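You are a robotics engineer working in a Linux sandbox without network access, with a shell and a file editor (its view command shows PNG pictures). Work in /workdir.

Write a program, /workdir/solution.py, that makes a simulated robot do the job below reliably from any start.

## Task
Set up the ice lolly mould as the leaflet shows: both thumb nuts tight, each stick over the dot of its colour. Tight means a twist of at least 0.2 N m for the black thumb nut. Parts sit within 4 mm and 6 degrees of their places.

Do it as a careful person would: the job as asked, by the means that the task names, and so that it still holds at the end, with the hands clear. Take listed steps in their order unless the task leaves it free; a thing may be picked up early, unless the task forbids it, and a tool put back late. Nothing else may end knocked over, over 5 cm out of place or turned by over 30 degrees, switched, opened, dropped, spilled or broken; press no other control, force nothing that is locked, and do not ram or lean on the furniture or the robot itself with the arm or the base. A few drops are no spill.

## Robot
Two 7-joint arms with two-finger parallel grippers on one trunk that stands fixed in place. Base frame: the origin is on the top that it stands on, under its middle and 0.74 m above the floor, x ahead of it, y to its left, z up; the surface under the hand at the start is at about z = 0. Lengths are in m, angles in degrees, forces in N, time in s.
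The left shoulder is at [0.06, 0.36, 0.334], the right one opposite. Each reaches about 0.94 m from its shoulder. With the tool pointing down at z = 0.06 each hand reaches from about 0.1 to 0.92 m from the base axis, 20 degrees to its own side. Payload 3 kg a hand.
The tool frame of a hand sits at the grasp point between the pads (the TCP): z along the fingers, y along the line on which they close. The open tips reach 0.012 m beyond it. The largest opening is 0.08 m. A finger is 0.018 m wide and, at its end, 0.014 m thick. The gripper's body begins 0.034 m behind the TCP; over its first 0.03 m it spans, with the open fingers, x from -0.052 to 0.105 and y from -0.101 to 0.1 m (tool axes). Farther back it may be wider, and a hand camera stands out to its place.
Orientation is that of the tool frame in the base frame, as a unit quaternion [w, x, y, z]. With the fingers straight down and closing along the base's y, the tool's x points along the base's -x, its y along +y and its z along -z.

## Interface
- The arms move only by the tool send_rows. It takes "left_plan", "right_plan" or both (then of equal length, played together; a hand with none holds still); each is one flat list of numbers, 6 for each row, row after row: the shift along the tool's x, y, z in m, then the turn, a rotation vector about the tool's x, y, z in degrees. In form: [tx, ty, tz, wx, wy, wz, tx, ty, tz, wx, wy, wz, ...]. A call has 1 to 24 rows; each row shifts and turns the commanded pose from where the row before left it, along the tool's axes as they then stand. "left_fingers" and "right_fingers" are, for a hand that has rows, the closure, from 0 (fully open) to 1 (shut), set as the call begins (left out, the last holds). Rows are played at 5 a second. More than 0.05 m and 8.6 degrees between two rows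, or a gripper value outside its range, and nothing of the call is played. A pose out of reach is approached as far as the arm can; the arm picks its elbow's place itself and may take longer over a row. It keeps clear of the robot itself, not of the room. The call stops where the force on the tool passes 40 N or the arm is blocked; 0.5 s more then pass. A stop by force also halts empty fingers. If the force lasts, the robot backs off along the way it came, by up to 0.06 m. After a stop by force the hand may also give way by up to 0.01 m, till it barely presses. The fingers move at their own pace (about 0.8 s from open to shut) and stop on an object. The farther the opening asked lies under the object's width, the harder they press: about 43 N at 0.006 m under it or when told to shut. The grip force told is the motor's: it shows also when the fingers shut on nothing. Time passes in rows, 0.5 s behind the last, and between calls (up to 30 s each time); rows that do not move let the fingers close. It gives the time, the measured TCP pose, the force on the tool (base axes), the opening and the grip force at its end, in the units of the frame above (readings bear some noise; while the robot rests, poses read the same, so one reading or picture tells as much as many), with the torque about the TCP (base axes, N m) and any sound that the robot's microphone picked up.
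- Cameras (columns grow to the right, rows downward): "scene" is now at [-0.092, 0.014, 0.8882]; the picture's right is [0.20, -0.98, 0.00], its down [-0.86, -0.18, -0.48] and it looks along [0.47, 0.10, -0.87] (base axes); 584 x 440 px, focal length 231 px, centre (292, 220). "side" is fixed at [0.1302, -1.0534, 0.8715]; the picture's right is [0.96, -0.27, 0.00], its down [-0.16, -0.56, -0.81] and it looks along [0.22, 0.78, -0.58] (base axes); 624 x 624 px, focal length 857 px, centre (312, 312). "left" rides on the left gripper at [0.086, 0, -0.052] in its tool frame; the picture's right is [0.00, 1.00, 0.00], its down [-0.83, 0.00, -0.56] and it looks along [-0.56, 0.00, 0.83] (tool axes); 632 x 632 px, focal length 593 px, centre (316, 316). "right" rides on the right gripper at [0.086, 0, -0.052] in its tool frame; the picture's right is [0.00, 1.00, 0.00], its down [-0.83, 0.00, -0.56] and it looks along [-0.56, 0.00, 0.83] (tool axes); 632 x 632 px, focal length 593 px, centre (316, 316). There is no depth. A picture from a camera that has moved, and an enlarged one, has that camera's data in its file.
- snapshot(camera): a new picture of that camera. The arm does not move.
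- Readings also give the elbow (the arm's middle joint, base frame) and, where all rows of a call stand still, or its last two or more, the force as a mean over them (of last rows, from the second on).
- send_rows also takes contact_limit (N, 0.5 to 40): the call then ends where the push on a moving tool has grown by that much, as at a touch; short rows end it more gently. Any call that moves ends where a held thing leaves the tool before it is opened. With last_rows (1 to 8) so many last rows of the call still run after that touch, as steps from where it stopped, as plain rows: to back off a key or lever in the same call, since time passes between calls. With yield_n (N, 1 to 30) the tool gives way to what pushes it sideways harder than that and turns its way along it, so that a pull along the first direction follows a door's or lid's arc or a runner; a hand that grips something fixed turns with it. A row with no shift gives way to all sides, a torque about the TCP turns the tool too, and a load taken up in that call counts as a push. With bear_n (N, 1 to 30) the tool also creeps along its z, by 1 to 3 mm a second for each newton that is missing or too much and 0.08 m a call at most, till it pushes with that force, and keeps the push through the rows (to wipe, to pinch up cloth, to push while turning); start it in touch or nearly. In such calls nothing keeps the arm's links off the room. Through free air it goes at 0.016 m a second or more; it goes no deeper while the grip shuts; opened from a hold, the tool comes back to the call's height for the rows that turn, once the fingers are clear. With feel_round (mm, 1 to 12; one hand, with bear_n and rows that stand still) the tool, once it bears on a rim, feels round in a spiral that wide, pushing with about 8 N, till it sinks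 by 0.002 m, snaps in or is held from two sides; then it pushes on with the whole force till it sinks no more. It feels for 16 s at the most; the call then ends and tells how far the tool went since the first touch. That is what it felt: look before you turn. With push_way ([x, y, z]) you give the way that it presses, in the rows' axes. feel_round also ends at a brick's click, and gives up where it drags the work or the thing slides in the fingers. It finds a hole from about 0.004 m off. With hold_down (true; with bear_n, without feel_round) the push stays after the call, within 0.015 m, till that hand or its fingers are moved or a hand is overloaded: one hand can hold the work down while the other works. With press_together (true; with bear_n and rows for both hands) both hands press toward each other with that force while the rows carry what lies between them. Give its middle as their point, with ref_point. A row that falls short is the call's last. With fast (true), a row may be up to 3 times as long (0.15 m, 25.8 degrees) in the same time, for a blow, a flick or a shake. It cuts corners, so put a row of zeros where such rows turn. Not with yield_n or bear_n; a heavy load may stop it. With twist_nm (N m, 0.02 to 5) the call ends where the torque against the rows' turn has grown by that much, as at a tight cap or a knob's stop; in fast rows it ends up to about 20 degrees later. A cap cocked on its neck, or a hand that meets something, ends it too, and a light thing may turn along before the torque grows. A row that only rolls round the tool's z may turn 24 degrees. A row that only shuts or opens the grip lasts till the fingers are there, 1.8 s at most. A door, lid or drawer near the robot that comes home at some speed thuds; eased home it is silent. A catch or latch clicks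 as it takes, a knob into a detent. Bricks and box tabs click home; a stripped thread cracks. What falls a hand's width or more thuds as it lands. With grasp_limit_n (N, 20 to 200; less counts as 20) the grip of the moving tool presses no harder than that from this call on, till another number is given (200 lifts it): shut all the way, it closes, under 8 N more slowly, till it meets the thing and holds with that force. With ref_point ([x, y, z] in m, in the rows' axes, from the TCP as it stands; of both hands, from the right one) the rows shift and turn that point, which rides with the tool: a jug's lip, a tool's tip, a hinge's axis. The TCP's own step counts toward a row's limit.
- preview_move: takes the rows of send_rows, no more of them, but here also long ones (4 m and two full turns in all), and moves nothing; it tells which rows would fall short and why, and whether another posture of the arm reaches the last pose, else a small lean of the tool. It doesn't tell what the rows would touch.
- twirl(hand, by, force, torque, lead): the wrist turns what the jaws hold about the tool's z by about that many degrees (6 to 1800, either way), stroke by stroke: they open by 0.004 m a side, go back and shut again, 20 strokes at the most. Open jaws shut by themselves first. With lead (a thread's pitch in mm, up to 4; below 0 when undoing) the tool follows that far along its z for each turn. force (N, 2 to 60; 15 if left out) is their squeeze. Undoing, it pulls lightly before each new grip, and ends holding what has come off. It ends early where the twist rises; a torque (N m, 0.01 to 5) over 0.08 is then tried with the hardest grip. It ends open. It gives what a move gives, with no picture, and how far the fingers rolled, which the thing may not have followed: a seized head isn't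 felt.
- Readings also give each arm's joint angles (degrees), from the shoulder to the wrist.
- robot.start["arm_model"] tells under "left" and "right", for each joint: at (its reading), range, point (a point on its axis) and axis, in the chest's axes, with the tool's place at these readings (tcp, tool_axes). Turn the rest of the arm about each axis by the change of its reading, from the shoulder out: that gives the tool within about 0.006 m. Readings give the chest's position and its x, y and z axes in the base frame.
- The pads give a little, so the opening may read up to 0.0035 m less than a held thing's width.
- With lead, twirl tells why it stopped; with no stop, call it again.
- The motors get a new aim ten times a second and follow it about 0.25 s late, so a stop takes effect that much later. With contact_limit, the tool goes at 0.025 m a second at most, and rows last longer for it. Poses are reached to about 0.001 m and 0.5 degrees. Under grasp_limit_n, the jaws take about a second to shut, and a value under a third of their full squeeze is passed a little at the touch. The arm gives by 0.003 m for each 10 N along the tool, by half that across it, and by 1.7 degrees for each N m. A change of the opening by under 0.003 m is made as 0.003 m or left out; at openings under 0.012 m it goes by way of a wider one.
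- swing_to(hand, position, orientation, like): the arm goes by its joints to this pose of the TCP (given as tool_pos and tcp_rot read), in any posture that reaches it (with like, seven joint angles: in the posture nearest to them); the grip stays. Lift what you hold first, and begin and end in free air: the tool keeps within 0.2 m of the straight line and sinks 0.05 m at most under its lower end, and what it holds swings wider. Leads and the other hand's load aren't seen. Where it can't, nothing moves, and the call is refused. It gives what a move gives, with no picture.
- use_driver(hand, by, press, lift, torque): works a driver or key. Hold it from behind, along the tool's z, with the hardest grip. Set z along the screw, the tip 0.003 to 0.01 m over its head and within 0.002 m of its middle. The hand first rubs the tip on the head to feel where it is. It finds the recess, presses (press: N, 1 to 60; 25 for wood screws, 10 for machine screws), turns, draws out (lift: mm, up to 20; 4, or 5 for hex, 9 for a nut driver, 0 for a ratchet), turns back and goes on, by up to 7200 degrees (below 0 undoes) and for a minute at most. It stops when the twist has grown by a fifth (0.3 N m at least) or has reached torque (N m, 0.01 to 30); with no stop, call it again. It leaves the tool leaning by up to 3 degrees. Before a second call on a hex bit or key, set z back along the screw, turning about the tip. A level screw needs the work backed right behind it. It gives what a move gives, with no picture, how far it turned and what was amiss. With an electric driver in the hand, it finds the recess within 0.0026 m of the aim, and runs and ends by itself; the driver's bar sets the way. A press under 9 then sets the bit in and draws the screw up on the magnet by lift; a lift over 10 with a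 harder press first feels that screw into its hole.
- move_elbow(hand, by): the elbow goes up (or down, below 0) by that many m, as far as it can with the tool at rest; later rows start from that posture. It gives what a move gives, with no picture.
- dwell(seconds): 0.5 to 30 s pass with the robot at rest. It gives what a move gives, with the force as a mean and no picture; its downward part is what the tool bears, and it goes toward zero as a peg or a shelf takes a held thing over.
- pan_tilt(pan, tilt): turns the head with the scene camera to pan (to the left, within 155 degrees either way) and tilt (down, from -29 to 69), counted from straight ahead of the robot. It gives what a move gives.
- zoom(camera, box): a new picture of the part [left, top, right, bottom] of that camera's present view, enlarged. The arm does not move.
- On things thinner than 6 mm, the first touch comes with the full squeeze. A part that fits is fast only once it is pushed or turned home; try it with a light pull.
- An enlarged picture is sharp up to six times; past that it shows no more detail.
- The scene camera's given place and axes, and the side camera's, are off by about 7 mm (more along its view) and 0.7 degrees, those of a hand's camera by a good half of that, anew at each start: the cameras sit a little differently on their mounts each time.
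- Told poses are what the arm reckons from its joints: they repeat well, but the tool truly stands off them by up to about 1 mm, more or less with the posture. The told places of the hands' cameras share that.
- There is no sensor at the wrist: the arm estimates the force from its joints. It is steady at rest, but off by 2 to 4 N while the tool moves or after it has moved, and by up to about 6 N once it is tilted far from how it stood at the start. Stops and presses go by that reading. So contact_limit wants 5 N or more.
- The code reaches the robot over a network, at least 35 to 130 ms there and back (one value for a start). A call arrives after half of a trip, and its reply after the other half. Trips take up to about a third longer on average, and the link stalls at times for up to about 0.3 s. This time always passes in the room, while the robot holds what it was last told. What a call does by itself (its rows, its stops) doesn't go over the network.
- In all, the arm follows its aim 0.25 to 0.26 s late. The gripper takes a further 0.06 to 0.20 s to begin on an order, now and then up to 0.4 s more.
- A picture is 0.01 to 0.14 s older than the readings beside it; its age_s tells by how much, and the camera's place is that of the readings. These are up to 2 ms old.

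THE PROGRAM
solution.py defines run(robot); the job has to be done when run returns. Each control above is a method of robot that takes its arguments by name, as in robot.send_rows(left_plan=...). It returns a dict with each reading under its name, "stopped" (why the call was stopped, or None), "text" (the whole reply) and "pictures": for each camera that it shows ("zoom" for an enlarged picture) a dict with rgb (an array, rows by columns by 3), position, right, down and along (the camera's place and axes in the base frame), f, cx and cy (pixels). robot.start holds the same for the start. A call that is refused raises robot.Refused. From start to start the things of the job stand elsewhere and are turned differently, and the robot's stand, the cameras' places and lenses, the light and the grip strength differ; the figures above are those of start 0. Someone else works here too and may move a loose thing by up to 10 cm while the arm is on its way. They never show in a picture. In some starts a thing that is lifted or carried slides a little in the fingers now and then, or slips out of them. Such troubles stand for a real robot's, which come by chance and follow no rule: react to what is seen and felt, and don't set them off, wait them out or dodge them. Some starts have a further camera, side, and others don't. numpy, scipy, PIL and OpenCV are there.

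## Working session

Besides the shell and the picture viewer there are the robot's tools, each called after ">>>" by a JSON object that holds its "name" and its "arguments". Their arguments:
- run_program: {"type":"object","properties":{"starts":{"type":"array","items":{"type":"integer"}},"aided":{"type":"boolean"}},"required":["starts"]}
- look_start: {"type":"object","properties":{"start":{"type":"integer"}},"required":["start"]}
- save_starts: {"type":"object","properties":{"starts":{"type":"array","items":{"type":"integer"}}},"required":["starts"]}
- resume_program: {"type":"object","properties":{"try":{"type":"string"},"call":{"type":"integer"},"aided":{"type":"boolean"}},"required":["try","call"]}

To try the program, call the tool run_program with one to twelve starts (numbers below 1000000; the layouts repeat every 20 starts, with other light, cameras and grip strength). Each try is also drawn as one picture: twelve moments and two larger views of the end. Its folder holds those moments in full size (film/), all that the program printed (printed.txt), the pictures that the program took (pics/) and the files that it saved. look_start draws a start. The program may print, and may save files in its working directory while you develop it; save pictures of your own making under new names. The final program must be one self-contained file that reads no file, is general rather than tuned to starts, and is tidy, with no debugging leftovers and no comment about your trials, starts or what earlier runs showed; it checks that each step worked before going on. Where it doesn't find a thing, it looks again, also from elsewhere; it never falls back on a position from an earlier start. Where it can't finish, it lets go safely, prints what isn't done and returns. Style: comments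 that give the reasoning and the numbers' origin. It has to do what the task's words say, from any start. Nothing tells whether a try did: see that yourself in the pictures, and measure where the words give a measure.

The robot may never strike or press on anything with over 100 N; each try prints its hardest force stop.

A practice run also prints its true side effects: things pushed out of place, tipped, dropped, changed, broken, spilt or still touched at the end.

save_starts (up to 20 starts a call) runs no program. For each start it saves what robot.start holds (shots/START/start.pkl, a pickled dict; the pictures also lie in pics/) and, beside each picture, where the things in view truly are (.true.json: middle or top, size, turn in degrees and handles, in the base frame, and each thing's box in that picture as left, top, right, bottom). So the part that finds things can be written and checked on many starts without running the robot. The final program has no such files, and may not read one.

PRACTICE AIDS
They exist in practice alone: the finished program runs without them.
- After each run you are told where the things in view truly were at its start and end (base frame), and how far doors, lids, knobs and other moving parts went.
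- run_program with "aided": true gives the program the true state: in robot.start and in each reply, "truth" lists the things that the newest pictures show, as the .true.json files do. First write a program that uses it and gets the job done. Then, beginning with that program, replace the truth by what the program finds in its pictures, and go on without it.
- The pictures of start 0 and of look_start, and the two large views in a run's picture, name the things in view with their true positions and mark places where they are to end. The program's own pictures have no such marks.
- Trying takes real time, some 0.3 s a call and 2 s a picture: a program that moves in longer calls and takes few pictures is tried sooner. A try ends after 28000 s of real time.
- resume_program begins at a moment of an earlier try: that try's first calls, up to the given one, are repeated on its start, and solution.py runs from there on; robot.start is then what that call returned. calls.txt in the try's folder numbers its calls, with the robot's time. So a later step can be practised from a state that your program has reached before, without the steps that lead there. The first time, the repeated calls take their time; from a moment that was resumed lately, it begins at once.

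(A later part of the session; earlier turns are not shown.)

```bash
cd /workdir; grep -v "^  #" runs/033_start157/log.txt | head -70 | cut -c1-220; echo; grep -v "^  #" runs/033_start159/log.txt | grep -B6 -A8 TROUBLE | cut -c1-220
```

```text
calibrated right [  2.6   0.  -10.1] 0.98
calibrated left [-3.1  2.2 -2.7] 0.96
dots ['pink', 'yellow', 'green', 'pink', 'green', 'yellow'] [[0.0, 0.2, 0.0, 0.0, 0.0, 0.2], [1.11, 1.21, 0.47, 0.94, 0.44, 1.0]]
INSPECT cup [416. 646.  47.] 3 (419.1 645.0 86.3 y90.9 t3.1) 0.84
INSPECT cup [170. 469.  20.] 2 (207.5 484.2 31.9 y2.0 t74.1) 0.73
STOCK leaflet(507.0 199.0 0.0 y0.0 t0.0) frame(310.1 218.9 0.0 y0.5 t0.0) cup holder(359.5 565.1 20.0 y90.3 t0.0) tray(280.7 -73.7 20.0 y-67.6 t0.0) cup(266.5 717.2 82.0 y65.8 t0.0) cup(419.4 485.3 85.9 y90.2 t0.0) cup(2
PLAN cup left 0.1 0.3 0 0 5 (0.0 0.0 -11.0 y0.0 t0.0) (419.4 485.3 85.9 y90.2 t0.0)
see cup (419.4 485.3 85.9 y90.2 t0.0) (419.9 485.3 85.2 y90.4 t0.0) 1.0 True
see cup (419.9 485.3 85.2 y90.4 t0.0) (419.4 485.7 85.7 y90.4 t0.0) 0.96 True
   both (419.6 485.0 86.4 y90.4 t0.1)
drift cup 0 [0.55, 0.74, 0.55]
base frame (310.1 218.9 0.0 y0.5 t0.0) (310.0 218.8 -0.4 y0.6 t0.0) 1.0
miss [ 0.54  0.19 72.79]
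drift cup 0 [0.52, 0.71, 0.53]
base frame (310.0 218.8 0.0 y0.6 t0.0) (309.8 219.3 0.1 y0.5 t0.0) 0.95
miss [0.14 0.14 0.77]
entry (0, 0) 7.7
lowered (0.0 -0.3 0.8 y0.1 t0.3)
sits cup (0.6 -0.4 -0.8 y-0.1 t1.5) 1.0
PLAN cup left 0.0 1.5 0 0 4 (0.0 0.0 -11.0 y180.0 t0.0) (419.1 565.4 85.8 y88.1 t0.0)
see cup (419.1 565.4 85.8 y88.1 t0.0) (419.5 564.8 85.5 y89.9 t0.0) 0.98 True
see cup (419.5 564.8 85.5 y89.9 t0.0) (419.6 564.5 85.5 y90.5 t0.0) 0.95 True
   both (419.5 564.8 85.8 y90.2 t0.1)
drift cup 0 [0.58, 0.8, 0.57]
base frame (309.8 219.3 0.0 y0.5 t0.0) (309.4 218.9 -0.5 y0.6 t0.1) 0.98
miss [ 0.77  0.12 73.52]
drift cup 0 [0.48, 0.69, 0.49]
base frame (309.4 218.9 0.0 y0.6 t0.0) (309.6 219.1 -0.1 y0.5 t0.1) 0.91
miss [0.45 0.07 0.54]
entry (0, 0) 8.4
lowered (0.1 0.2 1.4 y0.0 t0.3)
sits cup (0.4 0.2 -0.4 y0.6 t1.3) 0.78
PLAN cup left 0.7 2.1 -10 0 3 (0.0 0.0 -11.0 y0.0 t0.0) (419.1 645.0 86.3 y90.9 t3.1)
see cup (419.1 645.0 86.3 y90.9 t3.1) (419.2 645.1 86.2 y91.2 t3.1) 1.0 True
see cup (419.2 645.1 86.2 y91.2 t3.1) (419.4 643.2 87.9 y92.3 t3.0) 0.78 True
   both (419.1 645.2 86.0 y91.2 t3.0)
drift cup 0 [0.59, 0.76, 0.58]
base frame (309.6 219.1 0.0 y0.5 t0.0) (309.7 219.1 -0.5 y0.6 t0.0) 0.99
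miss [10.68  0.09 72.63]
drift cup 0 [0.52, 0.7, 0.54]
base frame (309.7 219.1 0.0 y0.6 t0.0) (309.9 219.2 0.0 y0.6 t0.1) 0.96
miss [0.37 0.08 0.61]
entry (0, 0) 5.3
lowered (-0.5 0.1 1.1 y-0.0 t0.1)
sits cup (-0.6 -0.1 -0.1 y-0.2 t1.7) 1.0
PLAN cup left 1.7 2.2 25 0 2 (0.0 0.0 -11.0 y0.0 t0.0) (266.5 717.2 82.0 y65.8 t0.0)
see cup (266.5 717.2 82.0 y65.8 t0.0) (267.0 718.0 82.0 y66.6 t0.0) 0.72 False
see cup (266.5 717.2 82.0 y65.8 t0.0) (267.0 718.0 81.9 y66.6 t0.0) 0.72 False
TROUBLE the cup is not where it was
review frame (309.9 219.2 0.0 y0.6 t0.0) (310.2 218.9 0.2 y0.5 t0.0) 0.9573170731707317
INSPECT cup [270. 715.  50.] 3 (266.8 717.6 82.4 y-114.1 t2.9) 0.97
STOCK leaflet(507.0 199.0 0.0 y0.0 t0.0) frame(310.2 218.9 0.0 y0.5 t0.0) cup(299.9 484.7 85.8 y90.4 t0.0) guide bar(314.9 -157.0 38.1 y22.4 t0.0) thumb nut(202.8 -106.6 34.9 y149.2 t0.0) thumb nut(171.7 -33.0 35.0 y148.
PLAN cup left 1.7 2.2 25 0 2 (0.0 0.0 -11.0 y180.0 t0.0) (265.5 716.0 82.0 y-114.1 t0.0)
see cup (265.5 716.0 82.0 y-114.1 t0.0) (267.2 718.1 82.3 y-112.7 t0.0) 0.72 False
see cup (265.5 716.0 82.0 y-114.1 t0.0) (267.2 718.2 82.2 y-112.2 t0.0) 0.78 False
TROUBLE the cup is not where it was
review frame (310.2 218.9 0.0 y0.5 t0.0) (310.1 219.1 0.1 y0.6 t0.0) 0.9533169533169533
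INSPECT cup [268. 712.  50.] 3 (266.7 717.6 82.7 y66.2 t3.1) 0.96
STOCK leaflet(507.0 199.0 0.0 y0.0 t0.0) frame(310.1 219.1 0.0 y0.6 t0.0) cup(299.9 484.7 85.8 y90.4 t0.0) guide bar(314.9 -157.0 38.1 y22.4 t0.0) thumb nut(202.8 -106.6 34.9 y149.2 t0.0) thumb nut(171.7 -33.0 35.0 y148.
PLAN cup left 1.3 2.6 -20 0 2 (0.0 0.0 -11.0 y180.0 t0.0) (265.3 715.9 82.0 y66.2 t0.0)
see cup (265.3 715.9 82.0 y66.2 t0.0) (266.3 717.0 80.9 y66.0 t0.0) 1.0 True
see cup (266.3 717.0 80.9 y66.0 t0.0) (266.8 717.5 81.7 y65.9 t0.1) 0.97 True
   both (266.8 717.5 81.7 y65.9 t0.1)
drift cup 0 [0.61, 0.79, 0.61]
base frame (310.1 219.1 0.0 y0.6 t0.0) (310.0 218.8 -0.2 y0.4 t0.1) 0.95
miss [23.3   0.31 72.13]
drift cup 0 [0.48, 0.65, 0.46]
base frame (310.0 218.8 0.0 y0.4 t0.0) (310.1 219.4 -0.0 y0.5 t0.2) 0.89
miss [0.66 0.53 0.29]
entry (0, 0) 8.3

entry (0, 0) 8.1
lowered (0.0 -0.7 1.2 y-0.1 t0.3)
sits cup (-0.3 0.3 -0.4 y-0.2 t0.4) 0.94
PLAN cup left 1.5 4.7 20 0 3 (0.0 0.0 -11.0 y0.0 t0.0) (404.9 530.3 85.8 y90.0 t0.0)
see cup (404.9 530.3 85.8 y90.0 t0.0) (405.0 530.1 85.9 y89.5 t0.0) 0.71 False
see cup (404.9 530.3 85.8 y90.0 t0.0) (405.0 530.1 85.9 y89.5 t0.0) 0.8 False
TROUBLE the cup is not where it was
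review frame (271.8 221.7 0.0 y37.1 t0.0) (271.2 221.3 0.2 y37.0 t0.0) 0.9390243902439024
INSPECT cup [403. 529.  46.] 3 (404.9 530.0 86.3 y90.6 t3.1) 0.85
STOCK leaflet(528.0 217.0 0.0 y0.0 t0.0) frame(271.2 221.3 0.0 y37.0 t0.0) cup(170.7 464.8 81.8 y53.1 t0.0) guide bar(338.2 -193.4 37.9 y24.3 t0.0) thumb nut(224.4 -146.2 34.9 y148.5 t0.0) thumb nut(191.4 -73.2 34.9 y59.
PLAN cup left 2.3 3.7 30 0 3 (0.0 0.0 -11.0 y0.0 t0.0) (404.9 530.0 86.3 y90.6 t3.1)
see cup (404.9 530.0 86.3 y90.6 t3.1) (404.8 530.4 86.3 y90.2 t3.1) 0.76 False
see cup (404.9 530.0 86.3 y90.6 t3.1) (404.8 530.4 86.1 y90.1 t3.1) 0.89 False
see cup (404.8 530.4 86.1 y90.1 t3.1) (405.1 530.2 87.3 y90.6 t3.1) 0.88 True
   both (405.0 530.4 86.7 y90.6 t3.1)
```

```bash
cd /workdir; cat src/p5_find.py | head -300
```

```text
# ---------------------------------------------------------------- finding things

# How far a fit may move a thing from its guess: x, y, z, then the turns about them.
ON_ITS_FOOT = (0.01, 0.01, 0.001, 0.1, 0.1, 8)
UNCALIBRATED = (0.015, 0.015, 0.01, 0.5, 0.5, 8)
ANYHOW = (0.01, 0.01, 0.01, 10, 10, 10)
YAWS = {CUP: range(0, 180, 10), CUP_SIDE: range(0, 360, 6), BAR: range(0, 180, 2), NUT: range(0, 360, 30)}
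SURE = 0.7      # the share of its edges that must be seen to believe in a thing
TOLERANCE = 0.004       # the task's


def best_fit(shape, views, rest, slack, blockers=()):
    """The one pose of a big thing that any of the views shows best, or None."""
    found = []
    for view in views:
        for guess in scan(view, shape, rest, range(0, 180, 2), 1, blockers):
            where, score = fit(shape, guess, [view], slack, 5, blockers)
            shown = view.shows(view.project(apply(where, shape.skin))).mean()
            if score > SURE and shown > 0.6:
                found.append((score * shown, where))
    return max(found, key=FIRST)[1] if found else None


def find_back_edge(views):
    """How far ahead the table ends, where its beige gives way to the wall's grey; or None."""
    xs, ys = np.arange(0.62, 0.85, 0.004), np.arange(-0.9, 0.9, 0.01)
    merit = np.zeros(len(xs))
    for view in views:
        points = grid(xs, ys, [0]).reshape(len(xs), -1, 3)
        before, beyond = (view.project(points + (step, 0, 0)) for step in (-0.012, 0.012))
        seen = view.shows(before) & view.shows(beyond) & ~view.covered(points, view.fingers, 8)
        step = (pick(view.key("blue"), beyond) - pick(view.key("blue"), before))[..., 0]
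        merit += (np.tanh(step / STEP["blue"]) * seen).sum(1)
    return xs[np.convolve(merit, np.ones(5), "same").argmax()] if merit.max() > 15 else None     # 0.15 m of it


def find_leaflet(scene, views):
    """The leaflet: roughly as the one big patch of print, then by its white border."""
    def on_sheet(up, across):
        return np.stack([0.193 * up, across, 0.265 * up.clip(0)], 1)

    # Print has edges both ways, a table's edge only one.
    busy = np.minimum(*(cv2.blur(np.tanh(np.abs(slope) / 4), (5, 5))
                        for slope in np.gradient(scene.key("dark"))))
    up, across = grid(np.linspace(-0.15, 1.15, 14), np.linspace(-0.25, 0.25, 26)).T
    weight = np.where((np.abs(up - 0.5) < 0.5) & (np.abs(across) < 0.205), 1, -1)
    places = grid(np.arange(0.35, 0.7, 0.01), np.arange(-0.6, 0.6, 0.01), [0])
    merit = pick(busy, scene.project(places[:, None] + on_sheet(up, across)))[..., 0] @ weight

    # Pairs of points 0.008 m to either side of the lower half of its border.
    border, ways = along(np.array([(0, 0.21), (0, -0.21), (0.33, -0.21), (0.33, 0.21)]), 0.015)
    pairs = [(border + step * ways[:, ::-1] * (-1, 1))[border[:, 0] < 0.16] for step in (0.008, -0.008)]
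    pairs = np.array([on_sheet(side[:, 0] / 0.33, side[:, 1]) for side in pairs])
    shifts = np.arange(-0.07, 0.071, 0.007)
    poses = [pose(*places[merit.argmax()] + (x, y, 0), yaw)
             for x, y, yaw in grid(shifts, shifts, range(-12, 13, 3))]
    points = np.array([apply(where, pairs) for where in poses])
    merit = np.zeros(len(poses))
    for view in views:
        uv = view.project(points)
        seen = (view.shows(uv) & ~view.covered(points, view.fingers, 3)).all(1)
        paper, table = (pick(view.key("blue"), uv[:, k])[..., 0] for k in (0, 1))
        merit += (np.tanh((paper - table) / STEP["blue"]) * seen).sum(1)
    return poses[merit.argmax()]


def brightness(view, where, points):
    """Grey values at points of a thing, in rising order (one NaN if none is seen)."""
    grey = np.sort(view.colours(apply(where, points)).mean(1))
    return grey if len(grey) else np.array([np.nan])


def looks_right(shape, where, view):
    """Whether the colours at a fitted pose are those of the part, not just the edges."""
    if view.aspect(shape, where) is CUP_SIDE:       # a mirror has no colour of its own
        return True
    if shape is CUP:        # the inside mirrors itself and is black, but for some streaks
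        inside = brightness(view, where, grid(np.linspace(-0.008, 0.008, 5),
                                              np.linspace(-0.018, 0.018, 9), [0]))
        around = brightness(view, where, along(ring(0.02, 0.031, 0.015, 0), 0.005)[0])
        return len(inside) > 25 and np.percentile(inside, 30) < 0.4 * np.percentile(around, 70)
    if shape is NUT:
        disc = ring(0.009, 0.009, 0.009, -0.005)
        face = brightness(view, where, disc)
        around = brightness(view, pose(*apply(where, shape.middle)), ring(0.026, 0.026, 0.026, 0))
        return (len(face) > 6 and np.percentile(face, 75) < 0.65 * np.percentile(around, 80)
                and view.share(apply(where, disc), "blue") < 0.5)       # as the holder's pockets are
    if shape is BAR:        # a much purer blue than the cup holder's
        rgb = view.colours(apply(where, grid(np.linspace(-0.13, 0.13, 27), (-0.01, 0.01), [-0.004])))
        return len(rgb) > 8 and np.median((rgb[:, 2] - rgb[:, 0]) / (rgb[:, 2] + 1)) > 0.4
    return view.share(apply(where, grid([0], [0], np.linspace(-0.085, -0.005, 16))), shape.key) > 0.35


def is_at(shape, where, place, rise=0.0):
    """Whether a part is in its place, either way round, or no more than rise over it.
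    Seats have a millimetre of play, so it is the height of each corner that tells."""
    if where is None:
        return False
    points = shape.solids[0] * (shape is not NUT)
    off = min((apply(where, points) - apply(place @ pose(yaw=yaw), points) for yaw in (0, 180)), key=norm)
    return (norm(off[:, :2], axis=1).max() < TOLERANCE * (1 if shape is NUT else 2)
            and np.abs(off[:, 2]).max() < TOLERANCE + rise)


def find_seated(shape, place, views, rise=0.0):
    """The pose of a part that the views show in its place or up to rise over it; or None."""
    slack = (0.001, 0.001, 0.005, 1, 2, 1) if shape is BAR else (0.001, 0.001, 0.003, 2, 2, 2)
    floor = place[2, 3] - HANDLE - 0.003 if shape in STICKS.values() else 0     # the bar hides a blade
    found, most = None, 0.45
    for z in np.arange(0, rise + 0.001, 0.008):
        for key in (None, "any") if shape is NUT else (None,):      # it may stand against the black mast
            where, score = fit(shape, raised(place, z), views, slack, 6 if key else 20, floor=floor, key=key)
            if (score > most + 0.1 and (not key or looks_right(shape, where, views[0]))
                    and (shape is NUT or where[2, 3] > place[2, 3] - TOLERANCE)):
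                found, most = where, score
    log('sits', shape.name, found is not None and fmt(inv(place) @ found), round(most, 2))  #DEV
    return found


class Seat:
    """A part's place in a base: it goes in by deep, and may be off by play as it enters."""

    def __init__(self, base, index, local, deep, play):
        self.base, self.index, self.local, self.deep, self.play = base, index, local, deep, play

    @property
    def pose(self):
        return self.base.pose @ self.local

    def goals(self, shape):
        """All parts fit either way round, and a nut any way."""
        return [self.pose @ pose(yaw=yaw) for yaw in range(0, 360, 30 if shape is NUT else 180)]


class Scout(Bench):
    """Finds the things on the bench."""

    def __init__(self, robot):
        super().__init__(robot)
        self.frame = self.dots = self.ends = None
        self.pulls = []         # each stud by which the frame was drawn aside, and its pose before that
        self.lost = []          # parts that are not where they were last seen
        self.searched = {}      # for each shape, the close looks that found nothing sure
        self.lookouts = itertools.cycle([(0.35, 0), (0.32, 0.04), (0.28, -0.05)])

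    def blockers(self, but=()):
        """The solids that may hide something or be taken for it."""
        but = [*but, *self.held()]
        return [solid for thing in self.things if thing not in but
                and thing.shape not in (TRAY, HOLDER) for solid in thing.solids()]

    def overhead(self):
        """Pictures straight down on the whole bench, each time from other places."""
        # From 0.62 m a picture spans 0.66 m, so every spot is in two of them.
        x, shift = next(self.lookouts)
        views = [self.look_from(arm, [(0, facing((x, y * arm.out + shift, 0), 0, LEAN, 0.62))])
                 for arm in self.arms for y in (0.62, 0.37, 0.12)]
        return [view for view in views if view]

    def view_of(self, arm, point, yaw, distance, pitches=(0, 15, -15)):
        """A picture of a point from about this side, or None if the arm can't get there."""
        return self.look_from(arm, [(abs(off) / 50 + abs(pitch - pitches[0]) / 15,
                                     facing(point, yaw + off, pitch, distance))
                                    for off in (0, -25, 25) for pitch in pitches])

    def calibrate(self, arm, overhead, skew):
        """Find how this hand's camera sits, from pictures of the frame all around.

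        An error of the mount turns with the hand while the frame stays put, which
        tells the two apart.  Returns the pictures.
        """
        frame = self.frame
        middle = apply(frame.pose, (0, 0, DECK_Z))
        sides = sorted((heading(frame.pose) + skew + k * 90 + 45 * arm.out + 180) % 360 - 180 - 45 * arm.out
                       for k in range(4))
        views = [self.view_of(arm, middle, yaw, 0.29) for yaw in sides]    # all of it in view
        views = [view for view in views if view]
        rough = [(np.c_[np.eye(2), -view.tool[:2, :2]], guess[:2, 3]) for view in views
                 for guess in scan(view, FRAME, pose(), [heading(frame.pose)], 1, around=(*middle[:2], 0.05))]
        score = 0
        if len(rough) > 1:
            x = np.linalg.lstsq(*map(np.concatenate, zip(*rough)), rcond=None)[0]
            frame.pose[:2, 3], arm.mount = x[:2], pose(*x[2:]) @ arm.mount
            for _ in range(2):
                start = arm.mount

                def place(x):
                    arm.mount = start @ nudge(x[3:])
                    return frame.pose @ pose(x[0], x[1], 0, x[2])

                # The mounts are off by some 4 mm and 0.4 degrees, more along the view.
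                frame.pose, score = settle(FRAME, views + overhead, place,
                                           (0.01, 0.01, 2, 0.004, 0.004, 0.008, 0.5, 0.5, 0.5), 20)
        log('calibrated', arm.side, (1000 * (inv(MOUNT) @ arm.mount)[:3, 3]).round(1), round(score, 2))  #DEV
        if score < 0.8:
            arm.mount = MOUNT
            raise Trouble(f"the {arm.side} camera could not be calibrated on the frame")
        return views

    def read_dots(self, views):
        """The dots' colours in the order of PLACES; they are on one long side only."""
        votes = {side: np.zeros((len(PLACES), len(COLOURS))) for side in (-1, 1)}
        for view, side in itertools.product(views, votes):
            if side * apply(inv(self.frame.pose), view.camera[:3, 3])[1] < DOT_Y + 0.025:
                continue
            for i, x in enumerate(PLACES):
                dot, paper = (view.colours(apply(self.frame.pose, grid(x + np.array(steps), [side * DOT_Y], [DOT_Z])))
                              for steps in ((-0.003, 0, 0.003), (-0.017, -0.013, 0.013, 0.017)))
                if len(dot) and len(paper):     # the white around a dot takes the colour cast out
                    rgb = np.median(dot, 0) / (np.median(paper, 0) + 1)
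                    votes[side][i] += [np.clip(KEYS[colour](*rgb) - 0.08, 0, 0.5) for colour in COLOURS]
        # Through the open side other things show, but no colour at all six places.
        votes = max(votes.values(), key=lambda v: v.max(1).min())
        self.dots = [COLOURS[k] for k in votes.argmax(1)]
        log('dots', self.dots, np.sort(votes)[:, -2:].T.round(2).tolist())  #DEV
        if not votes.max(1).all() or any(self.dots.count(c) != COUNTS[STICKS[c]] for c in COLOURS):
            raise Trouble("the dots on the frame could not be read")

    def table_ends(self, views):
        """How far the table goes to the right and left, by its colour."""
        ends = []
        for arm in self.arms[::-1]:
            own = [view for view in views if view.arm is arm]
            xs = np.arange(0.08, 0.68, 0.01)
            rgb = np.vstack([view.colours(grid(xs, np.arange(-0.4, 0.4, 0.01), [0])) for view in own])
            warmth = (rgb[:, 0] - rgb[:, 2]) / (rgb.sum(1) + 1)
            table = np.median(rgb[warmth > np.median(warmth)], 0)   # all else is grey or blue
            for y in np.arange(0.4, BENCH[1][1], 0.01) * arm.out:   # the arms' feet are on it
                rgb = np.vstack([view.colours(grid(xs, [y], [0])) for view in own])
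                alike = (norm(unit(rgb) - unit(table), axis=1) < 0.04) & (rgb.sum(1) > 0.5 * table.sum())
                if alike.sum() <= 0.1 * len(rgb):
                    break
            ends.append(y)
        return ends

    def loose(self, *shapes):
        return [thing for thing in self.all(*shapes or COUNTS) if thing.seat is None and thing not in self.held()]

    def seated(self, *shapes):
        return [thing for thing in self.all(*shapes or COUNTS) if thing.seat is not None]

    def seats(self, shape):
        """The free seats for parts of one shape."""
        taken = [thing.seat for thing in self.all(shape)]
        if shape is CUP:        # its foot is 4 mm narrower than the pocket on each side
            seats = [Seat(self.frame, i, pose(x, 0, RIM_Z), DECK_Z + CUP.depth - RIM_Z, 0.002)
                     for i, x in enumerate(PLACES)]
        elif shape is BAR:      # its holes are 1 mm wider than the studs
            seats = [Seat(self.frame, 0, pose(z=BAR_Z), STUD_Z - RIM_Z, 0.0008)]
        elif shape is NUT:
            seats = [Seat(self.frame, i, pose(x, 0, STUD_Z + NUT.depth - LEAD_IN), LEAD_IN, 0.001)
                     for i, x in enumerate(STUDS)]
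        else:                   # the slots are 1.6 mm bigger than the blade, both ways
            seats = [Seat(bar, i, pose(x, 0, HANDLE), shape.depth - HANDLE, 0.0007)
                     for bar in self.seated(BAR) for i, x in enumerate(PLACES) if self.dots[i] == shape.key]
        return [seat for seat in seats if seat.index not in taken]

    def tray_slots(self):
        """The tray's empty slots, as seats."""
        slots = [Seat(tray, None, slot, 0.016, 0.0007) for tray in self.all(TRAY) for slot in TRAY_SLOTS]
        return [slot for slot in slots if all(cdist(slot.pose[None, :2, 3], apply(thing.pose, thing.shape.skin)[:, :2])
                                              .min() > 0.015 for thing in self.loose())]

    def note_seated(self):
        """Count those parts as seated that are in their places, a nut anywhere along its stud."""
        for thing in self.loose():
            for seat in self.seats(thing.shape):
                if is_at(thing.shape, thing.pose, seat.pose, 0.008 * (thing.shape is NUT)):
                    thing.pose, thing.seat = seat.pose, seat.index

    def lose(self, thing):
        """Strike a part off what is known; it will be searched for."""
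        self.things = [other for other in self.things if other is not thing]
        self.lost.append(thing)
        self.searched = {}

    def spot(self, shape, views):
        """The poses of the parts of one shape that stand upright in the views, surest first."""
        blockers = self.blockers(but=self.loose())
        found = []
        for view in views:
            for guess, slack in self.guesses(shape, view, blockers):
                where, score = fit(shape, guess, [view], slack, 8, floor=self.floor(guess[:3, 3]) - 0.002)
                if (score > SURE and looks_right(shape, where, view)
                        and self.ends[0] < where[1, 3] < self.ends[1]):
                    found.append((score, where))
        poses = []
        for _, where in sorted(found, key=FIRST, reverse=True):
            if all(apart(where, known)[0] > 0.022 for known in poses):
                poses.append(where)
        return poses

    def guesses(self, shape, view, blockers):
        """Rough poses of an upright part in a picture, each with the slack of its fit."""
        if shape in STICKS.values():
            for tray in self.all(TRAY):     # a stick leans in its slot by some degrees
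                for slot in TRAY_SLOTS:
                    yield tray.pose @ slot, (0.005, 0.005, 0.0005, 3, 3, 3)
            return
        # On a board, a cup stands 16 mm deep in a pocket and the bar lies on 10 mm rests.
```

```bash
cd /workdir; cat src/p5_find.py | tail -n +301
```

```text
        extra = {CUP: -0.016, BAR: 0.01, NUT: 0}[shape]
        usual = BOARD_Z + extra + shape.depth
        for guess in scan(view, shape, pose(z=usual), YAWS[shape], 1 if shape is BAR else 7, blockers):
            if not self.floor(guess[:3, 3]):
                eye = view.camera[:3, 3]
                guess[:3, 3] = eye + (guess[:3, 3] - eye) * (shape.depth - eye[2]) / (usual - eye[2])
            yield guess, ON_ITS_FOOT

    def clues(self, shape, views):
        """Points at which a missing part may be, the likeliest first."""
        # A match from above goes first, a doubtful one after the place where the part was lost.
        clues = [(0.75, thing.centre) for thing in self.lost[::-1] if thing.shape is shape]
        clues += [(0.55, apply(self.frame.pose, (x, y, 0))) for x, y in grid((0, -0.1, 0.1), (-0.04, 0.04))]
        for view in views:
            if shape in STICKS.values():        # any patch of its colour
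                known = [thing.centre + 1.3 * (solid - thing.centre) for thing in self.all(shape)
                         for solid in thing.solids()] + self.all(LEAFLET)[0].solids()
                patches = view.mask(known) * (view.key(shape.key) > PURITY[shape.key] / 2 * (view.rgb.max(2) + 20))
                _, _, stats, middles = cv2.connectedComponentsWithStats(patches.astype(np.uint8))
                clues += [(np.tanh(area / 150), view.ground(uv, 0.02))      # lying, it fills 700 pixels
                          for area, uv in zip(stats[1:, cv2.CC_STAT_AREA], middles[1:]) if area > 25]
                continue
            for rest in RESTS[shape]:
                aspect = CUP_SIDE if shape is CUP and tilt(rest) > 25 else shape
                for guess in scan(view, aspect, raised(rest, BOARD_Z / 2), YAWS[aspect], 3, self.blockers()):
                    where, score = fit(shape, guess, [view], ON_ITS_FOOT, 8)
                    if looks_right(shape, where, view):     # the other views must have it at that height, too
                        where, agreed = fit(shape, where, views, (0.005, 0.005, 0.003, 5, 5, 5), 5)
                        clues.append(((score + agreed) / 2 - 0.15 * (tilt(rest) > 170), apply(where, shape.middle)))
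        return [point for _, point in sorted(clues, key=FIRST, reverse=True)
                if self.ends[0] < point[1] < self.ends[1] and BENCH[0][0] < point[0] < self.wall + 0.05
                and norm(point[:2]) > 0.06 and all(norm((point - arm.shoulder)[:2]) > 0.08 for arm in self.arms)]

    def close_views(self, point, distance):
        """Pictures of a point from three sides, or as many as the arms can take."""
        views = {}
        arms = ([arm for arm in self.arms if arm.held]      # a part is not taken off the table
                or sorted(self.arms, key=lambda arm: abs(norm(point - arm.shoulder) - 0.56)))
        ahead = np.degrees(np.arctan2(*(point - arms[0].shoulder)[1::-1]))
        for arm, side in itertools.product(arms, (0, 100, -100, 180, 50, -50)):
            if len(views) < 3 and side not in views:
                view = self.view_of(arm, point, ahead + side, distance, (10, -5, 22))
                if view:
                    views[side] = view
        return list(views.values())

    def settled(self, shape, where):
        """The pose made exact, if the part lies flat.  How a thin part is rolled is hard to see."""
        centre = apply(where, shape.middle)
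        for rest, spin in itertools.product(RESTS[shape], (0, 180)):
            rest = rest @ pose(yaw=spin)
            flat = pose(*centre[:2], self.floor(centre), heading(where @ inv(rest))) @ rest
            if norm(apply(flat, shape.corners) - apply(where, shape.corners), axis=1).max() < 0.004:
                return flat
        return where

    def screened(self, views, point, but=None):
        """The views, with the things near a point as what may hide a part there."""
        things = [thing for thing in self.things if thing is not but and thing not in self.held()
                  and outside(thing.shape.box[None], apply(inv(thing.pose), [point]))[0] < 0.12]
        return [view.behind(things) for view in views]

    def weigh(self, shape, guess, views):
        """Fit a part in any attitude; returns how likely the result is, and its pose."""
        where, score = fit(shape, fit(shape, guess, views, ANYHOW, 8)[0], views, ANYHOW, 4)
        if (not any(looks_right(shape, where, view) for view in views)
                or any(norm(apply(where, shape.middle) - thing.centre) < 0.012 for thing in self.all(shape))):
            return 0, where
        # It must rest on something.  That alone tells an upturned nut from an upright one.
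        lowest = apply(where, shape.corners)[:, 2].min()
        score -= min(0.1, 20 * np.abs(lowest - np.array([0, BOARD_Z, DECK_Z, RIM_Z, BAR_Z])).min())
        # Mirror images on a cup pass for its outline at other rolls, but it seldom stays on a corner.
        if shape is CUP:
            score -= 0.12 * min(norm(np.abs(where[2, :3]) - np.abs(rest[2, :3])) for rest in RESTS[CUP])
        # The less of it shows, the easier a match comes by chance.
        return score - 0.5 * np.mean([view.hidden(apply(where, shape.skin)) for view in views]) ** 2, where

    def inspect(self, shape, point):
        """Look closely round a point for a part; returns how likely the best match is, and its pose."""
        # What was higher than a seat has fallen since.
        point = np.r_[point[:2], max(point[2], 0.02) if point[2] < 0.125 else 0.03]
        views = self.close_views(point, 0.42 if shape is BAR else 0.3)
        best = 0, None
        for seat in self.seats(shape) if views else ():
            if norm((seat.pose[:3, 3] - point)[:2]) < 0.05:
                with contextlib.suppress(Trouble):
                    self.see_base(seat.base, views)
                where = find_seated(shape, seat.pose, views, seat.deep)
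                if is_at(shape, where, seat.pose, seat.deep + 0.004) and any(
                        looks_right(shape, where, view) for view in views):
                    best = 1, where
        if len(views) > 1 and not best[0]:
            screened, taken = self.screened(views, point), [thing.centre for thing in self.all(shape)]
            for z in sorted((0.02, 0.055, 0.09, 0.125), key=lambda z: abs(z - point[2])):
                for guess in hunt(shape, views, np.r_[point[:2], z], taken) if best[0] < 0.75 else ():
                    best = max(best, self.weigh(shape, guess, screened), key=FIRST)
            for guess in [best[1] @ pose(yaw=roll) for roll in range(20, 180, 20) if best[0] > 0.4]:
                best = max(best, self.weigh(shape, guess, screened), key=FIRST)
        log('INSPECT', shape.name, (1000 * point).round(), len(views), best[0] and fmt(best[1]), round(best[0], 2))  #DEV
        return best

    def note(self, shape, score, where):
        """Add a part to what is known, if at least half of it matched."""
        if score > 0.5:
            self.things.append(Thing(shape, self.settled(shape, where)))
            self.note_seated()

    def find_again(self, thing):
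        """Look closely where a part has got to."""
        self.lose(thing)
        self.robot.tag = 'inspect'  #DEV
        self.note(thing.shape, *self.inspect(thing.shape, thing.centre))

    def search(self, shape, views):
        """Follow up the best clues to missing parts, till four have come to nothing."""
        misses = self.searched.setdefault(shape, [])
        limit = len(misses) + 4
        for point in self.clues(shape, views):
            if len(misses) < limit and all(norm((point - place)[:2]) > 0.04 for _, _, place in misses):
                self.robot.tag = 'inspect'  #DEV
                score, where = self.inspect(shape, point)
                if score < 0.62:        # the frame's many edges alone make up 0.55 of a cup
                    misses.append((score, where, point))
                    continue
                self.note(shape, score, where)
                if len(self.all(shape)) == COUNTS[shape]:
                    return
        if limit > 4:       # after a second round, a doubtful match is better than none
            self.note(shape, *max(misses, key=FIRST)[:2])

    def still_there(self, thing, views):
        """Whether a part shows at its place in one of the views that have it, if any has."""
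        views = [view for view in views if len(view.colours(apply(thing.pose, thing.shape.box))) == 2]
        fits = [fit(thing.shape, thing.pose, [view], ON_ITS_FOOT, 4) for view in views]
        return not views or any(score > 0.5 and near(where, thing.pose, 0.005, 10)
                                and looks_right(thing.shape, where, view)
                                for view, (where, score) in zip(views, fits))

    def take_stock(self, views):
        """Check the loose parts against pictures from above, and search for those that are missing."""
        for thing in self.loose():
            if not self.still_there(thing, views):
                self.lose(thing)
        for shape, count in COUNTS.items():
            if len(self.all(shape)) < count:
                self.search(shape, views)
        self.lost = [thing for thing in self.lost if len(self.all(thing.shape)) < COUNTS[thing.shape]]
        log('STOCK', *[t.shape.name + fmt(t.pose) for t in self.things if t.seat is None])  #DEV

    def find_boards(self, views):
        """Locate the cup holder and the tray, which have the same outline."""
        blockers = self.blockers(but=self.loose())
        where = best_fit(HOLDER, views, pose(z=BOARD_Z), ON_ITS_FOOT, blockers)
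        if where is not None:
            self.things.append(Thing(HOLDER, level(where, BOARD_Z)))
            blockers.append(apply(where, prism(0.14, 0.155, 0, -BOARD_Z, 0)))
        where = best_fit(TRAY, views, pose(z=BOARD_Z), ON_ITS_FOOT, blockers)
        if where is not None:
            # Its slots are all toward one end: the end where they were, or where the colours are.
            where = level(where, BOARD_Z)
            collars = np.array([apply(slot, (0, 0, -0.04)) for slot in TRAY_SLOTS])
            self.things.append(Thing(TRAY, max(where, where @ pose(yaw=180), key=lambda T: (
                [-apart(T, tray.pose)[1] for tray in self.all(TRAY)],
                sum(view.share(apply(T, collars), colour) for view in views for colour in COLOURS)))))

    def move_frame(self, where):
        """Note a new pose of the frame; what is seated in it goes along."""
        shift = where @ inv(self.frame.pose)
        for thing in self.things:
            if thing is self.frame or thing.seat is not None:
                thing.pose = shift @ thing.pose

    def see_base(self, base, views):
        """The pose of the frame, its bar or the tray, as the arm that took the views finds it."""
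        if not any(view.shows(view.project(apply(base.pose, base.shape.skin))).mean() > 0.15 for view in views):
            return base.pose
        # The bar hides much of the frame, but has only 1 mm of play on it.
        by_bar = base is self.frame and [self.see_base(bar, views) for bar in self.seated(BAR)]
        blockers = self.blockers(but=[self.frame, base, *self.all(CUP, LEAFLET)])
        shape = {FRAME: FRAME if self.seats(CUP) else FILLED, BAR: BAR, TRAY: SLOTTED}[base.shape]
        if shape is FRAME:
            blockers += [solid for cup in self.seated(CUP) for solid in cup.solids()[:2]]
        where, score = fit(shape, base.pose, views, (0.003, 0.003, 0.0007, 0.15, 0.15, 1),
                           5 if by_bar else 25, blockers)
        log('base', base.shape.name, fmt(base.pose), fmt(where), round(score, 2))  #DEV
        if by_bar and (score < 0.4 or not near(where, base.pose, 0.002, 1)):
            return base.pose
        if shape is SLOTTED:        # its slots may come into view only as the hand comes down
            base.pose = level(where, BOARD_Z) if score > 0.45 else base.pose
            return where if score > 0.45 else base.pose
        if score < 0.45:
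            raise Trouble(f"the {base.shape.name} is not where it was")
        self.move_frame(level(where, 0))        # the frame stands loose, and creeps
        return where

    def review(self):
        """Look the bench over again, since something is not as it was."""
        views = self.close_views(self.frame.centre, 0.42) if self.held() else self.overhead()
        old, found = self.frame.pose, []
        seated = self.blockers(but=[thing for thing in self.things if thing.seat is None])
        for guess in [old] + [g for view in views for g in scan(view, FRAME, pose(), range(0, 180, 2), 1)]:
            guess = min(guess, guess @ pose(yaw=180), key=lambda T: apart(T, old)[1])
            found.append(fit(FRAME, guess, views, ON_ITS_FOOT, 8,
                             [apply(guess @ inv(old), solid) for solid in seated]))
        where, score = max(found, key=lambda entry: entry[1])
        log('review frame', fmt(old), fmt(where), score)  #DEV
        if score > 0.5:
            self.move_frame(level(where, 0))
        if not self.held():
            boards = self.all(TRAY, HOLDER)
            self.find_boards(views)
            self.things = [thing for thing in self.things if thing not in boards or len(self.all(thing.shape)) < 2]
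            self.take_stock(views)

    def survey(self, attempt):
        """Look the bench over, calibrate both hand cameras and read the dots."""
        if not attempt:
            pictures = self.robot.start["pictures"]
            edge = find_back_edge([View(pictures["scene"])] + [View(pictures[arm.side], arm) for arm in self.arms])
            # Trunking on the wall stands out 0.03 m over the table, at the height of the hands.
            self.wall = edge - 0.05 if edge else self.wall
        for arm in self.arms:
            self.draw_back(arm)
        for arm in self.arms:
            self.travel(arm, self.rest)
        scene = View(self.robot.snapshot(camera="scene")["pictures"]["scene"])
        views = self.overhead()
        self.things = [Thing(LEAFLET, find_leaflet(scene, views))]
        where = best_fit(FRAME, views, pose(), UNCALIBRATED, self.blockers())
        if where is None:
            raise Trouble("the mould's frame was not found")
        self.frame = Thing(FRAME, level(where, 0))
        self.things.append(self.frame)
        self.read_dots([view for arm in self.arms[::-1]
                        for view in self.calibrate(arm, [v for v in views if v.arm is arm], 15 * attempt)])
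        self.ends = self.table_ends(views)
        self.find_boards(views)
        self.things += [Thing(shape, where) for shape, count in COUNTS.items()
                        for where in self.spot(shape, views)[:count]]
        self.take_stock(views)
```

```bash
cd /workdir; cat sn; grep -B3 "^see cup.*False" runs/033_start157/log.txt runs/033_start159/log.txt | grep snapshot | cut -c1-70; grep -h "^see " runs/033_*/log.txt | awk '{k=$2" "$NF; n[k]++} END{for(k in n) print k,n[k]}'; grep "^see .*False" runs/03[13]_*/log.txt | cut -c1-150 | tail -50
```

```text
#!/usr/bin/env python3
"""sn RUN n n n : raw snapshots, upright, in v/a.png"""
import sys,os; sys.path.insert(0,'/workdir')
from off import *
ims=[]; S=int(os.environ.get('S',420))
for n in sys.argv[2:]:
    r=pickle.load(open(glob.glob(f'runs/{sys.argv[1]}/snap{int(n):04d}_*')[0],'rb'))
    im=cv2.resize(list(r['pictures'].values())[0]['rgb'][::-1,::-1],(S,S),interpolation=cv2.INTER_AREA); cv2.putText(im,n,(2,14),0,.5,(255,0,0)); ims.append(im)
show(ims,int(os.environ.get('C',3)))
runs/033_start157/log.txt-  #160 snapshot {'camera': 'left'}
runs/033_start157/log.txt-  #195 snapshot {'camera': 'left'}
runs/033_start157/log.txt-  #256 snapshot {'camera': 'left'}
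runs/033_start159/log.txt-  #121 snapshot {'camera': 'left'}
runs/033_start159/log.txt-  #191 snapshot {'camera': 'left'}
runs/033_start159/log.txt-  #226 snapshot {'camera': 'left'}
cup False 13
green True 52
cup True 150
yellow True 54
guide True 24
thumb True 53
pink True 48
runs/031_start122/log.txt:see cup (285.4 529.6 86.0 y89.7 t0.0) (285.1 530.0 87.3 y90.1 t0.0) 0.98 False
runs/031_start123/log.txt:see yellow stick (270.2 73.3 99.8 y15.1 t14.7) (270.3 74.2 98.7 y16.0 t14.8) 0.89 False
runs/031_start125/log.txt:see cup (307.1 528.4 85.8 y90.7 t0.0) (307.1 527.7 86.6 y89.4 t0.0) 0.87 False
runs/031_start126/log.txt:see guide bar (290.9 -180.8 37.9 y170.3 t0.0) (291.0 -180.4 38.5 y170.3 t0.0) 1.0 False
runs/031_start126/log.txt:see thumb nut (284.9 144.1 15.2 y59.7 t0.0) (285.9 145.3 15.4 y56.5 t0.0) 0.45 False
runs/031_start126/log.txt:see thumb nut (284.9 144.1 15.2 y59.7 t0.0) (286.4 145.1 15.6 y60.4 t0.0) 0.62 False
runs/031_start126/log.txt:see thumb nut (285.0 144.0 15.0 y4.8 t0.0) (284.7 144.1 15.1 y5.2 t0.0) 0.8 False
runs/031_start126/log.txt:see thumb nut (285.0 144.0 15.0 y4.8 t0.0) (284.7 144.1 15.1 y5.8 t0.0) 0.81 False
runs/031_start126/log.txt:see thumb nut (284.7 144.1 15.1 y5.8 t0.0) (284.6 143.5 15.3 y4.2 t0.0) 0.45 False
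runs/031_start126/log.txt:see thumb nut (284.7 144.1 15.1 y5.8 t0.0) (284.6 143.5 15.3 y4.1 t0.0) 0.41 False
runs/031_start128/log.txt:see cup (283.7 611.2 85.8 y89.9 t0.0) (284.4 609.9 86.2 y90.1 t0.0) 0.97 False
runs/031_start128/log.txt:see cup (404.3 450.0 86.0 y90.4 t0.0) (404.3 450.0 86.8 y90.0 t0.0) 0.82 False
runs/031_start130/log.txt:see cup (285.3 429.7 85.8 y89.0 t0.0) (284.8 430.2 86.6 y90.0 t0.0) 0.98 False
runs/033_start148/log.txt:see cup (284.9 610.5 85.8 y87.5 t0.0) (285.2 609.7 86.0 y89.8 t0.0) 0.87 False
runs/033_start148/log.txt:see cup (352.8 700.2 81.9 y78.4 t0.0) (352.8 699.9 81.8 y79.0 t0.0) 0.89 False
runs/033_start152/log.txt:see cup (285.3 530.2 86.0 y89.2 t0.0) (285.2 529.9 86.4 y90.0 t0.0) 0.94 False
runs/033_start157/log.txt:see cup (266.5 717.2 82.0 y65.8 t0.0) (267.0 718.0 82.0 y66.6 t0.0) 0.72 False
runs/033_start157/log.txt:see cup (266.5 717.2 82.0 y65.8 t0.0) (267.0 718.0 81.9 y66.6 t0.0) 0.72 False
runs/033_start157/log.txt:see cup (265.5 716.0 82.0 y-114.1 t0.0) (267.2 718.1 82.3 y-112.7 t0.0) 0.72 False
runs/033_start157/log.txt:see cup (265.5 716.0 82.0 y-114.1 t0.0) (267.2 718.2 82.2 y-112.2 t0.0) 0.78 False
runs/033_start157/log.txt:see cup (299.9 484.7 85.8 y90.4 t0.0) (299.9 484.7 85.5 y90.5 t0.0) 0.88 False
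runs/033_start159/log.txt:see cup (411.8 705.4 81.9 y6.5 t0.0) (412.0 705.2 81.9 y6.1 t0.0) 0.88 False
runs/033_start159/log.txt:see cup (404.9 530.3 85.8 y90.0 t0.0) (405.0 530.1 85.9 y89.5 t0.0) 0.71 False
runs/033_start159/log.txt:see cup (404.9 530.3 85.8 y90.0 t0.0) (405.0 530.1 85.9 y89.5 t0.0) 0.8 False
runs/033_start159/log.txt:see cup (404.9 530.0 86.3 y90.6 t3.1) (404.8 530.4 86.3 y90.2 t3.1) 0.76 False
runs/033_start159/log.txt:see cup (404.9 530.0 86.3 y90.6 t3.1) (404.8 530.4 86.1 y90.1 t3.1) 0.89 False
```

```bash
cd /workdir; ./sn 033_start157 160 195 256; cp v/a.png v/b.png; ./sn 033_start159 121 191 226; python3 -c "
import cv2,numpy as np
cv2.imwrite('v/a.png',np.vstack([cv2.imread('v/b.png'),cv2.imread('v/a.png')]))"
```

```text
(no output)
```

View /workdir/v/a.png

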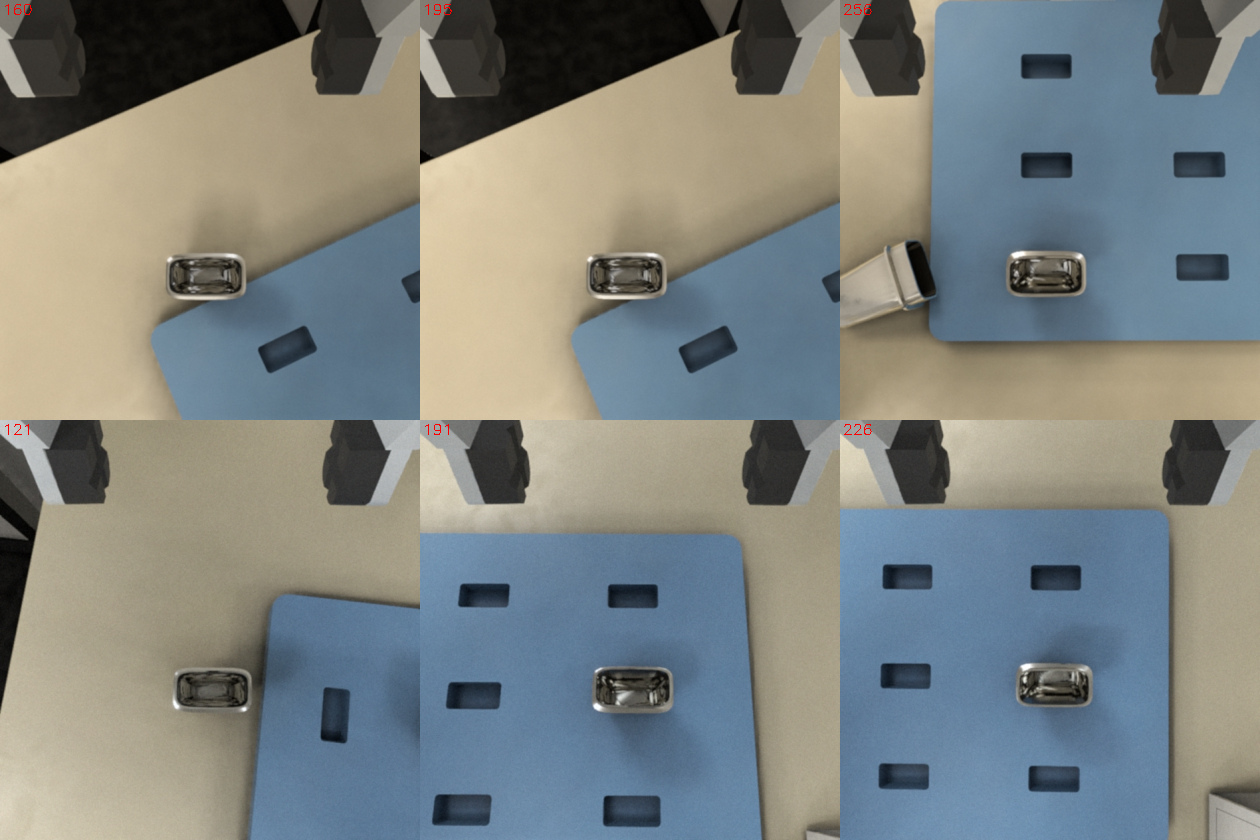

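```bash
cd /workdir; W=330 ./ln 033_start151 204 212; echo; W=330 ./ln 033_start155 271 279; echo; W=330 ./ln 033_start158 199 207; grep -h "!!" runs/033_start15[158]/log.txt | grep -v "changed by as much\|twirl" | cut -c1-500
```

```text
#204 318.0 rows r  p[0.2612 0.4016 0.2354] F[1.6 1.8 -2.5] g0.0611/0.0 q[38 57 54 72 -34 56 -35]
see cup (237.1 440.0 81.8 y121.8 t0.0) (235.9 441.0 81.0 y122.0 t0.0) 1.0 True
#206 320.0 rows r  p[0.2364 0.4399 0.1198] F[1.6 0.6 -2.0] g0.0611/0.0 q[49 70 47 60 -36 50 -36]
#207 320.9 rows r  p[0.2366 0.4395 0.1197] F[1.3 1.5 -2.7] g0.0611/0.0 q[49 70 47 61 -36 50 -36]
see cup (235.9 441.0 81.0 y122.0 t0.0) (236.4 440.2 82.3 y122.4 t0.1) 0.97 True
 both (236.4 440.1 82.4 y122.4 t0.1)
#209 322.5 rows r {'contact_limit': 8} p[0.2368 0.4397 0.1102] F[1.9 0.8 -1.0] g0.0611/0.1 q[49 71 47 60 -36 50 -36] !! right hand out of reach approached as far as the arm can: row 4 (row 4: the arm would meet the robot's body; short by 0.004 m and 0.0 degrees)
TROUBLE the right arm fell short: None
#211 324.1 rows r  p[0.2372 0.4396 0.1459] F[0.1 1.4 -1.2] g0.0611/0.0 q[48 68 48 61 -35 52 -36]

#271 401.2 swing_to r  p[0.2771 -0.5119 0.2213] F[0.8 0.9 -0.1] g0.0419/0.2 q[-53 -25 50 162 -30 73 5]
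#272 403.4 swing_to r  p[0.189 -0.4723 0.0984] F[0.3 -1.2 2.0] g0.0419/0.1 q[-99 24 74 161 -44 82 29]
#273 405.7 swing_to r  p[0.2677 -0.5224 0.1664] F[0.3 1.5 -0.1] g0.0419/0.1 q[-149 77 100 160 -60 92 55]
#274 406.5 rows r  p[0.2678 -0.5221 0.1662] F[0.4 1.4 -0.2] g0.0419/0.0 q[-148 77 100 160 -60 92 55]
see thumb nut (241.7 -496.3 35.0 y120.2 t0.0) (241.9 -496.7 35.2 y119.2 t0.0) 1.0 True
#276 409.3 rows r  p[0.2474 -0.5015 0.0891] F[-0.1 -0.6 1.5] g0.0419/0.1 q[-151 31 96 169 -45 48 38] !! right hand out of reach approached as far as the arm can: row 5 (row 5: the arm would meet the robot's body; short by 0.019 m and 0.0 degrees)
TROUBLE the right arm fell short: None
#278 410.8 rows r  p[0.2464 -0.5016 0.1243] F[0.8 0.3 -0.5] g0.0419/0.1 q[-160 41 106 169 -46 59 40]

#199 313.9 rows r  p[0.1166 0.1955 0.2347] F[-0.2 0.0 1.6] g0.0389/0.2 q[30 5 54 138 1 20 -14]
see cup (112.2 238.9 82.0 y5.9 t0.0) (112.8 239.1 81.1 y5.6 t0.0) 1.0 True
#201 315.8 rows r  p[0.1129 0.2398 0.1191] F[-2.2 -1.2 1.0] g0.0389/0.0 q[55 27 26 128 -31 10 10]
#202 316.6 rows r  p[0.113 0.2397 0.119] F[-2.8 -1.1 0.5] g0.0389/0.1 q[55 27 26 128 -31 10 10]
see cup (112.8 239.1 81.1 y5.6 t0.0) (113.0 238.7 82.1 y5.5 t0.0) 0.98 True
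 both (113.0 238.3 82.2 y5.5 t0.1)
#204 318.8 rows r {'contact_limit': 8} p[0.1128 0.2391 0.0954] F[-2.6 -0.9 1.2] g0.0389/0.1 q[59 30 22 127 -33 7 13] !! right hand out of reach approached as far as the arm can: row 8 (row 8: the arm would meet the robot's body; short by 0.004 m and 0.0 degrees)
TROUBLE the right arm fell short: None
#206 320.2 rows r  p[0.1145 0.2266 0.1267] F[-2.3 0.0 0.8] g0.0389/0.1 q[53 25 27 131 -30 9 10]
  #209 322.5 (417) send_rows r {'contact_limit': 8} p[0.2368, 0.4397, 0.1102] F[1.9, 0.8, -1.0] g0.0611/0.1 q[49, 71, 47, 60, -36, 50, -36] !! right hand out of reach, approached as far as the arm can: row 4 (row 4: the arm would meet the robot's body; short by 0.004 m and 0.0 degrees)
  #304 467.6 (642) send_rows r {'bear_n': 8, 'feel_round': 2} p[0.3126, -0.0716, 0.1036] F[5.1, 3.6, 2.8] g0.0298/37.2 q[43, 2, 5, 159, -1, 20, 16] !! the right tool went since the first touch: [-0.0019, 0.0005, -0.0009]
  #345 551.8 (782) send_rows l {'bear_n': 8, 'feel_round': 3} p[0.1518, -0.1686, 0.1217] F[0.0, 0.8, 0.1] g0.0243/36.6 q[78, 18, 2, 130, -1, 32, -67] !! the left tool went since the first touch: [-0.0008, 0.0014, -0.0001] stopped in row 2 (left hand): it sank and bears again, or is held from two sides; the commanded pose is now the measured one
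  #276 409.3 (493) send_rows r  p[0.2474, -0.5015, 0.0891] F[-0.1, -0.6, 1.5] g0.0419/0.1 q[-151, 31, 96, 169, -45, 48, 38] !! right hand out of reach, approached as far as the arm can: row 5 (row 5: the arm would meet the robot's body; short by 0.019 m and 0.0 degrees)
  #475 809.2 (1137) send_rows l {'bear_n': 8, 'feel_round': 3} p[0.325, -0.2975, 0.1219] F[-0.4, 0.4, 0.1] g0.0246/22.7 q[67, 38, 1, 98, 2, 34, -9] !! the left tool went since the first touch: [-0.0011, 0.0003, -0.0035] stopped in row 2 (left hand): it sank and bears again, or is held from two sides; the commanded pose is now the measured one
  #204 318.8 (425) send_rows r {'contact_limit': 8} p[0.1128, 0.2391, 0.0954] F[-2.6, -0.9, 1.2] g0.0389/0.1 q[59, 30, 22, 127, -33, 7, 13] !! right hand out of reach, approached as far as the arm can: row 8 (row 8: the arm would meet the robot's body; short by 0.004 m and 0.0 degrees)
  #241 380.1 (500) send_rows r {'contact_limit': 8} p[0.1128, 0.2382, 0.0898] F[-1.8, -0.5, 1.7] g0.0389/0.0 q[55, 33, 22, 125, -59, 2, 34] !! right hand out of reach, approached as far as the arm can: row 9 (row 9: the arm would meet the robot's body; short by 0.004 m and 0.0 degrees)
  #466 800.8 (1138) send_rows l  p[0.249, -0.3169, 0.1642] F[2.0, -0.3, 0.6] g0.0/32.9 q[73, 37, 2, 90, -2, 53, -73] !! stopped in row 4 (left hand): the held thing left the tool; the commanded pose is now the measured one
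  #560 963.6 (1353) send_rows l {'bear_n': 8, 'feel_round': 3} p[0.0333, -0.142, 0.1203] F[0.3, -0.4, -0.7] g0.0246/42.6 q[18, 49, 74, 132, -64, 53, 30] !! the left tool went since the first touch: [-0.0006, -0.0011, -0.0003] stopped in row 2 (left hand): it sank and bears again, or is held from two sides; the commanded pose is now the measured one
```

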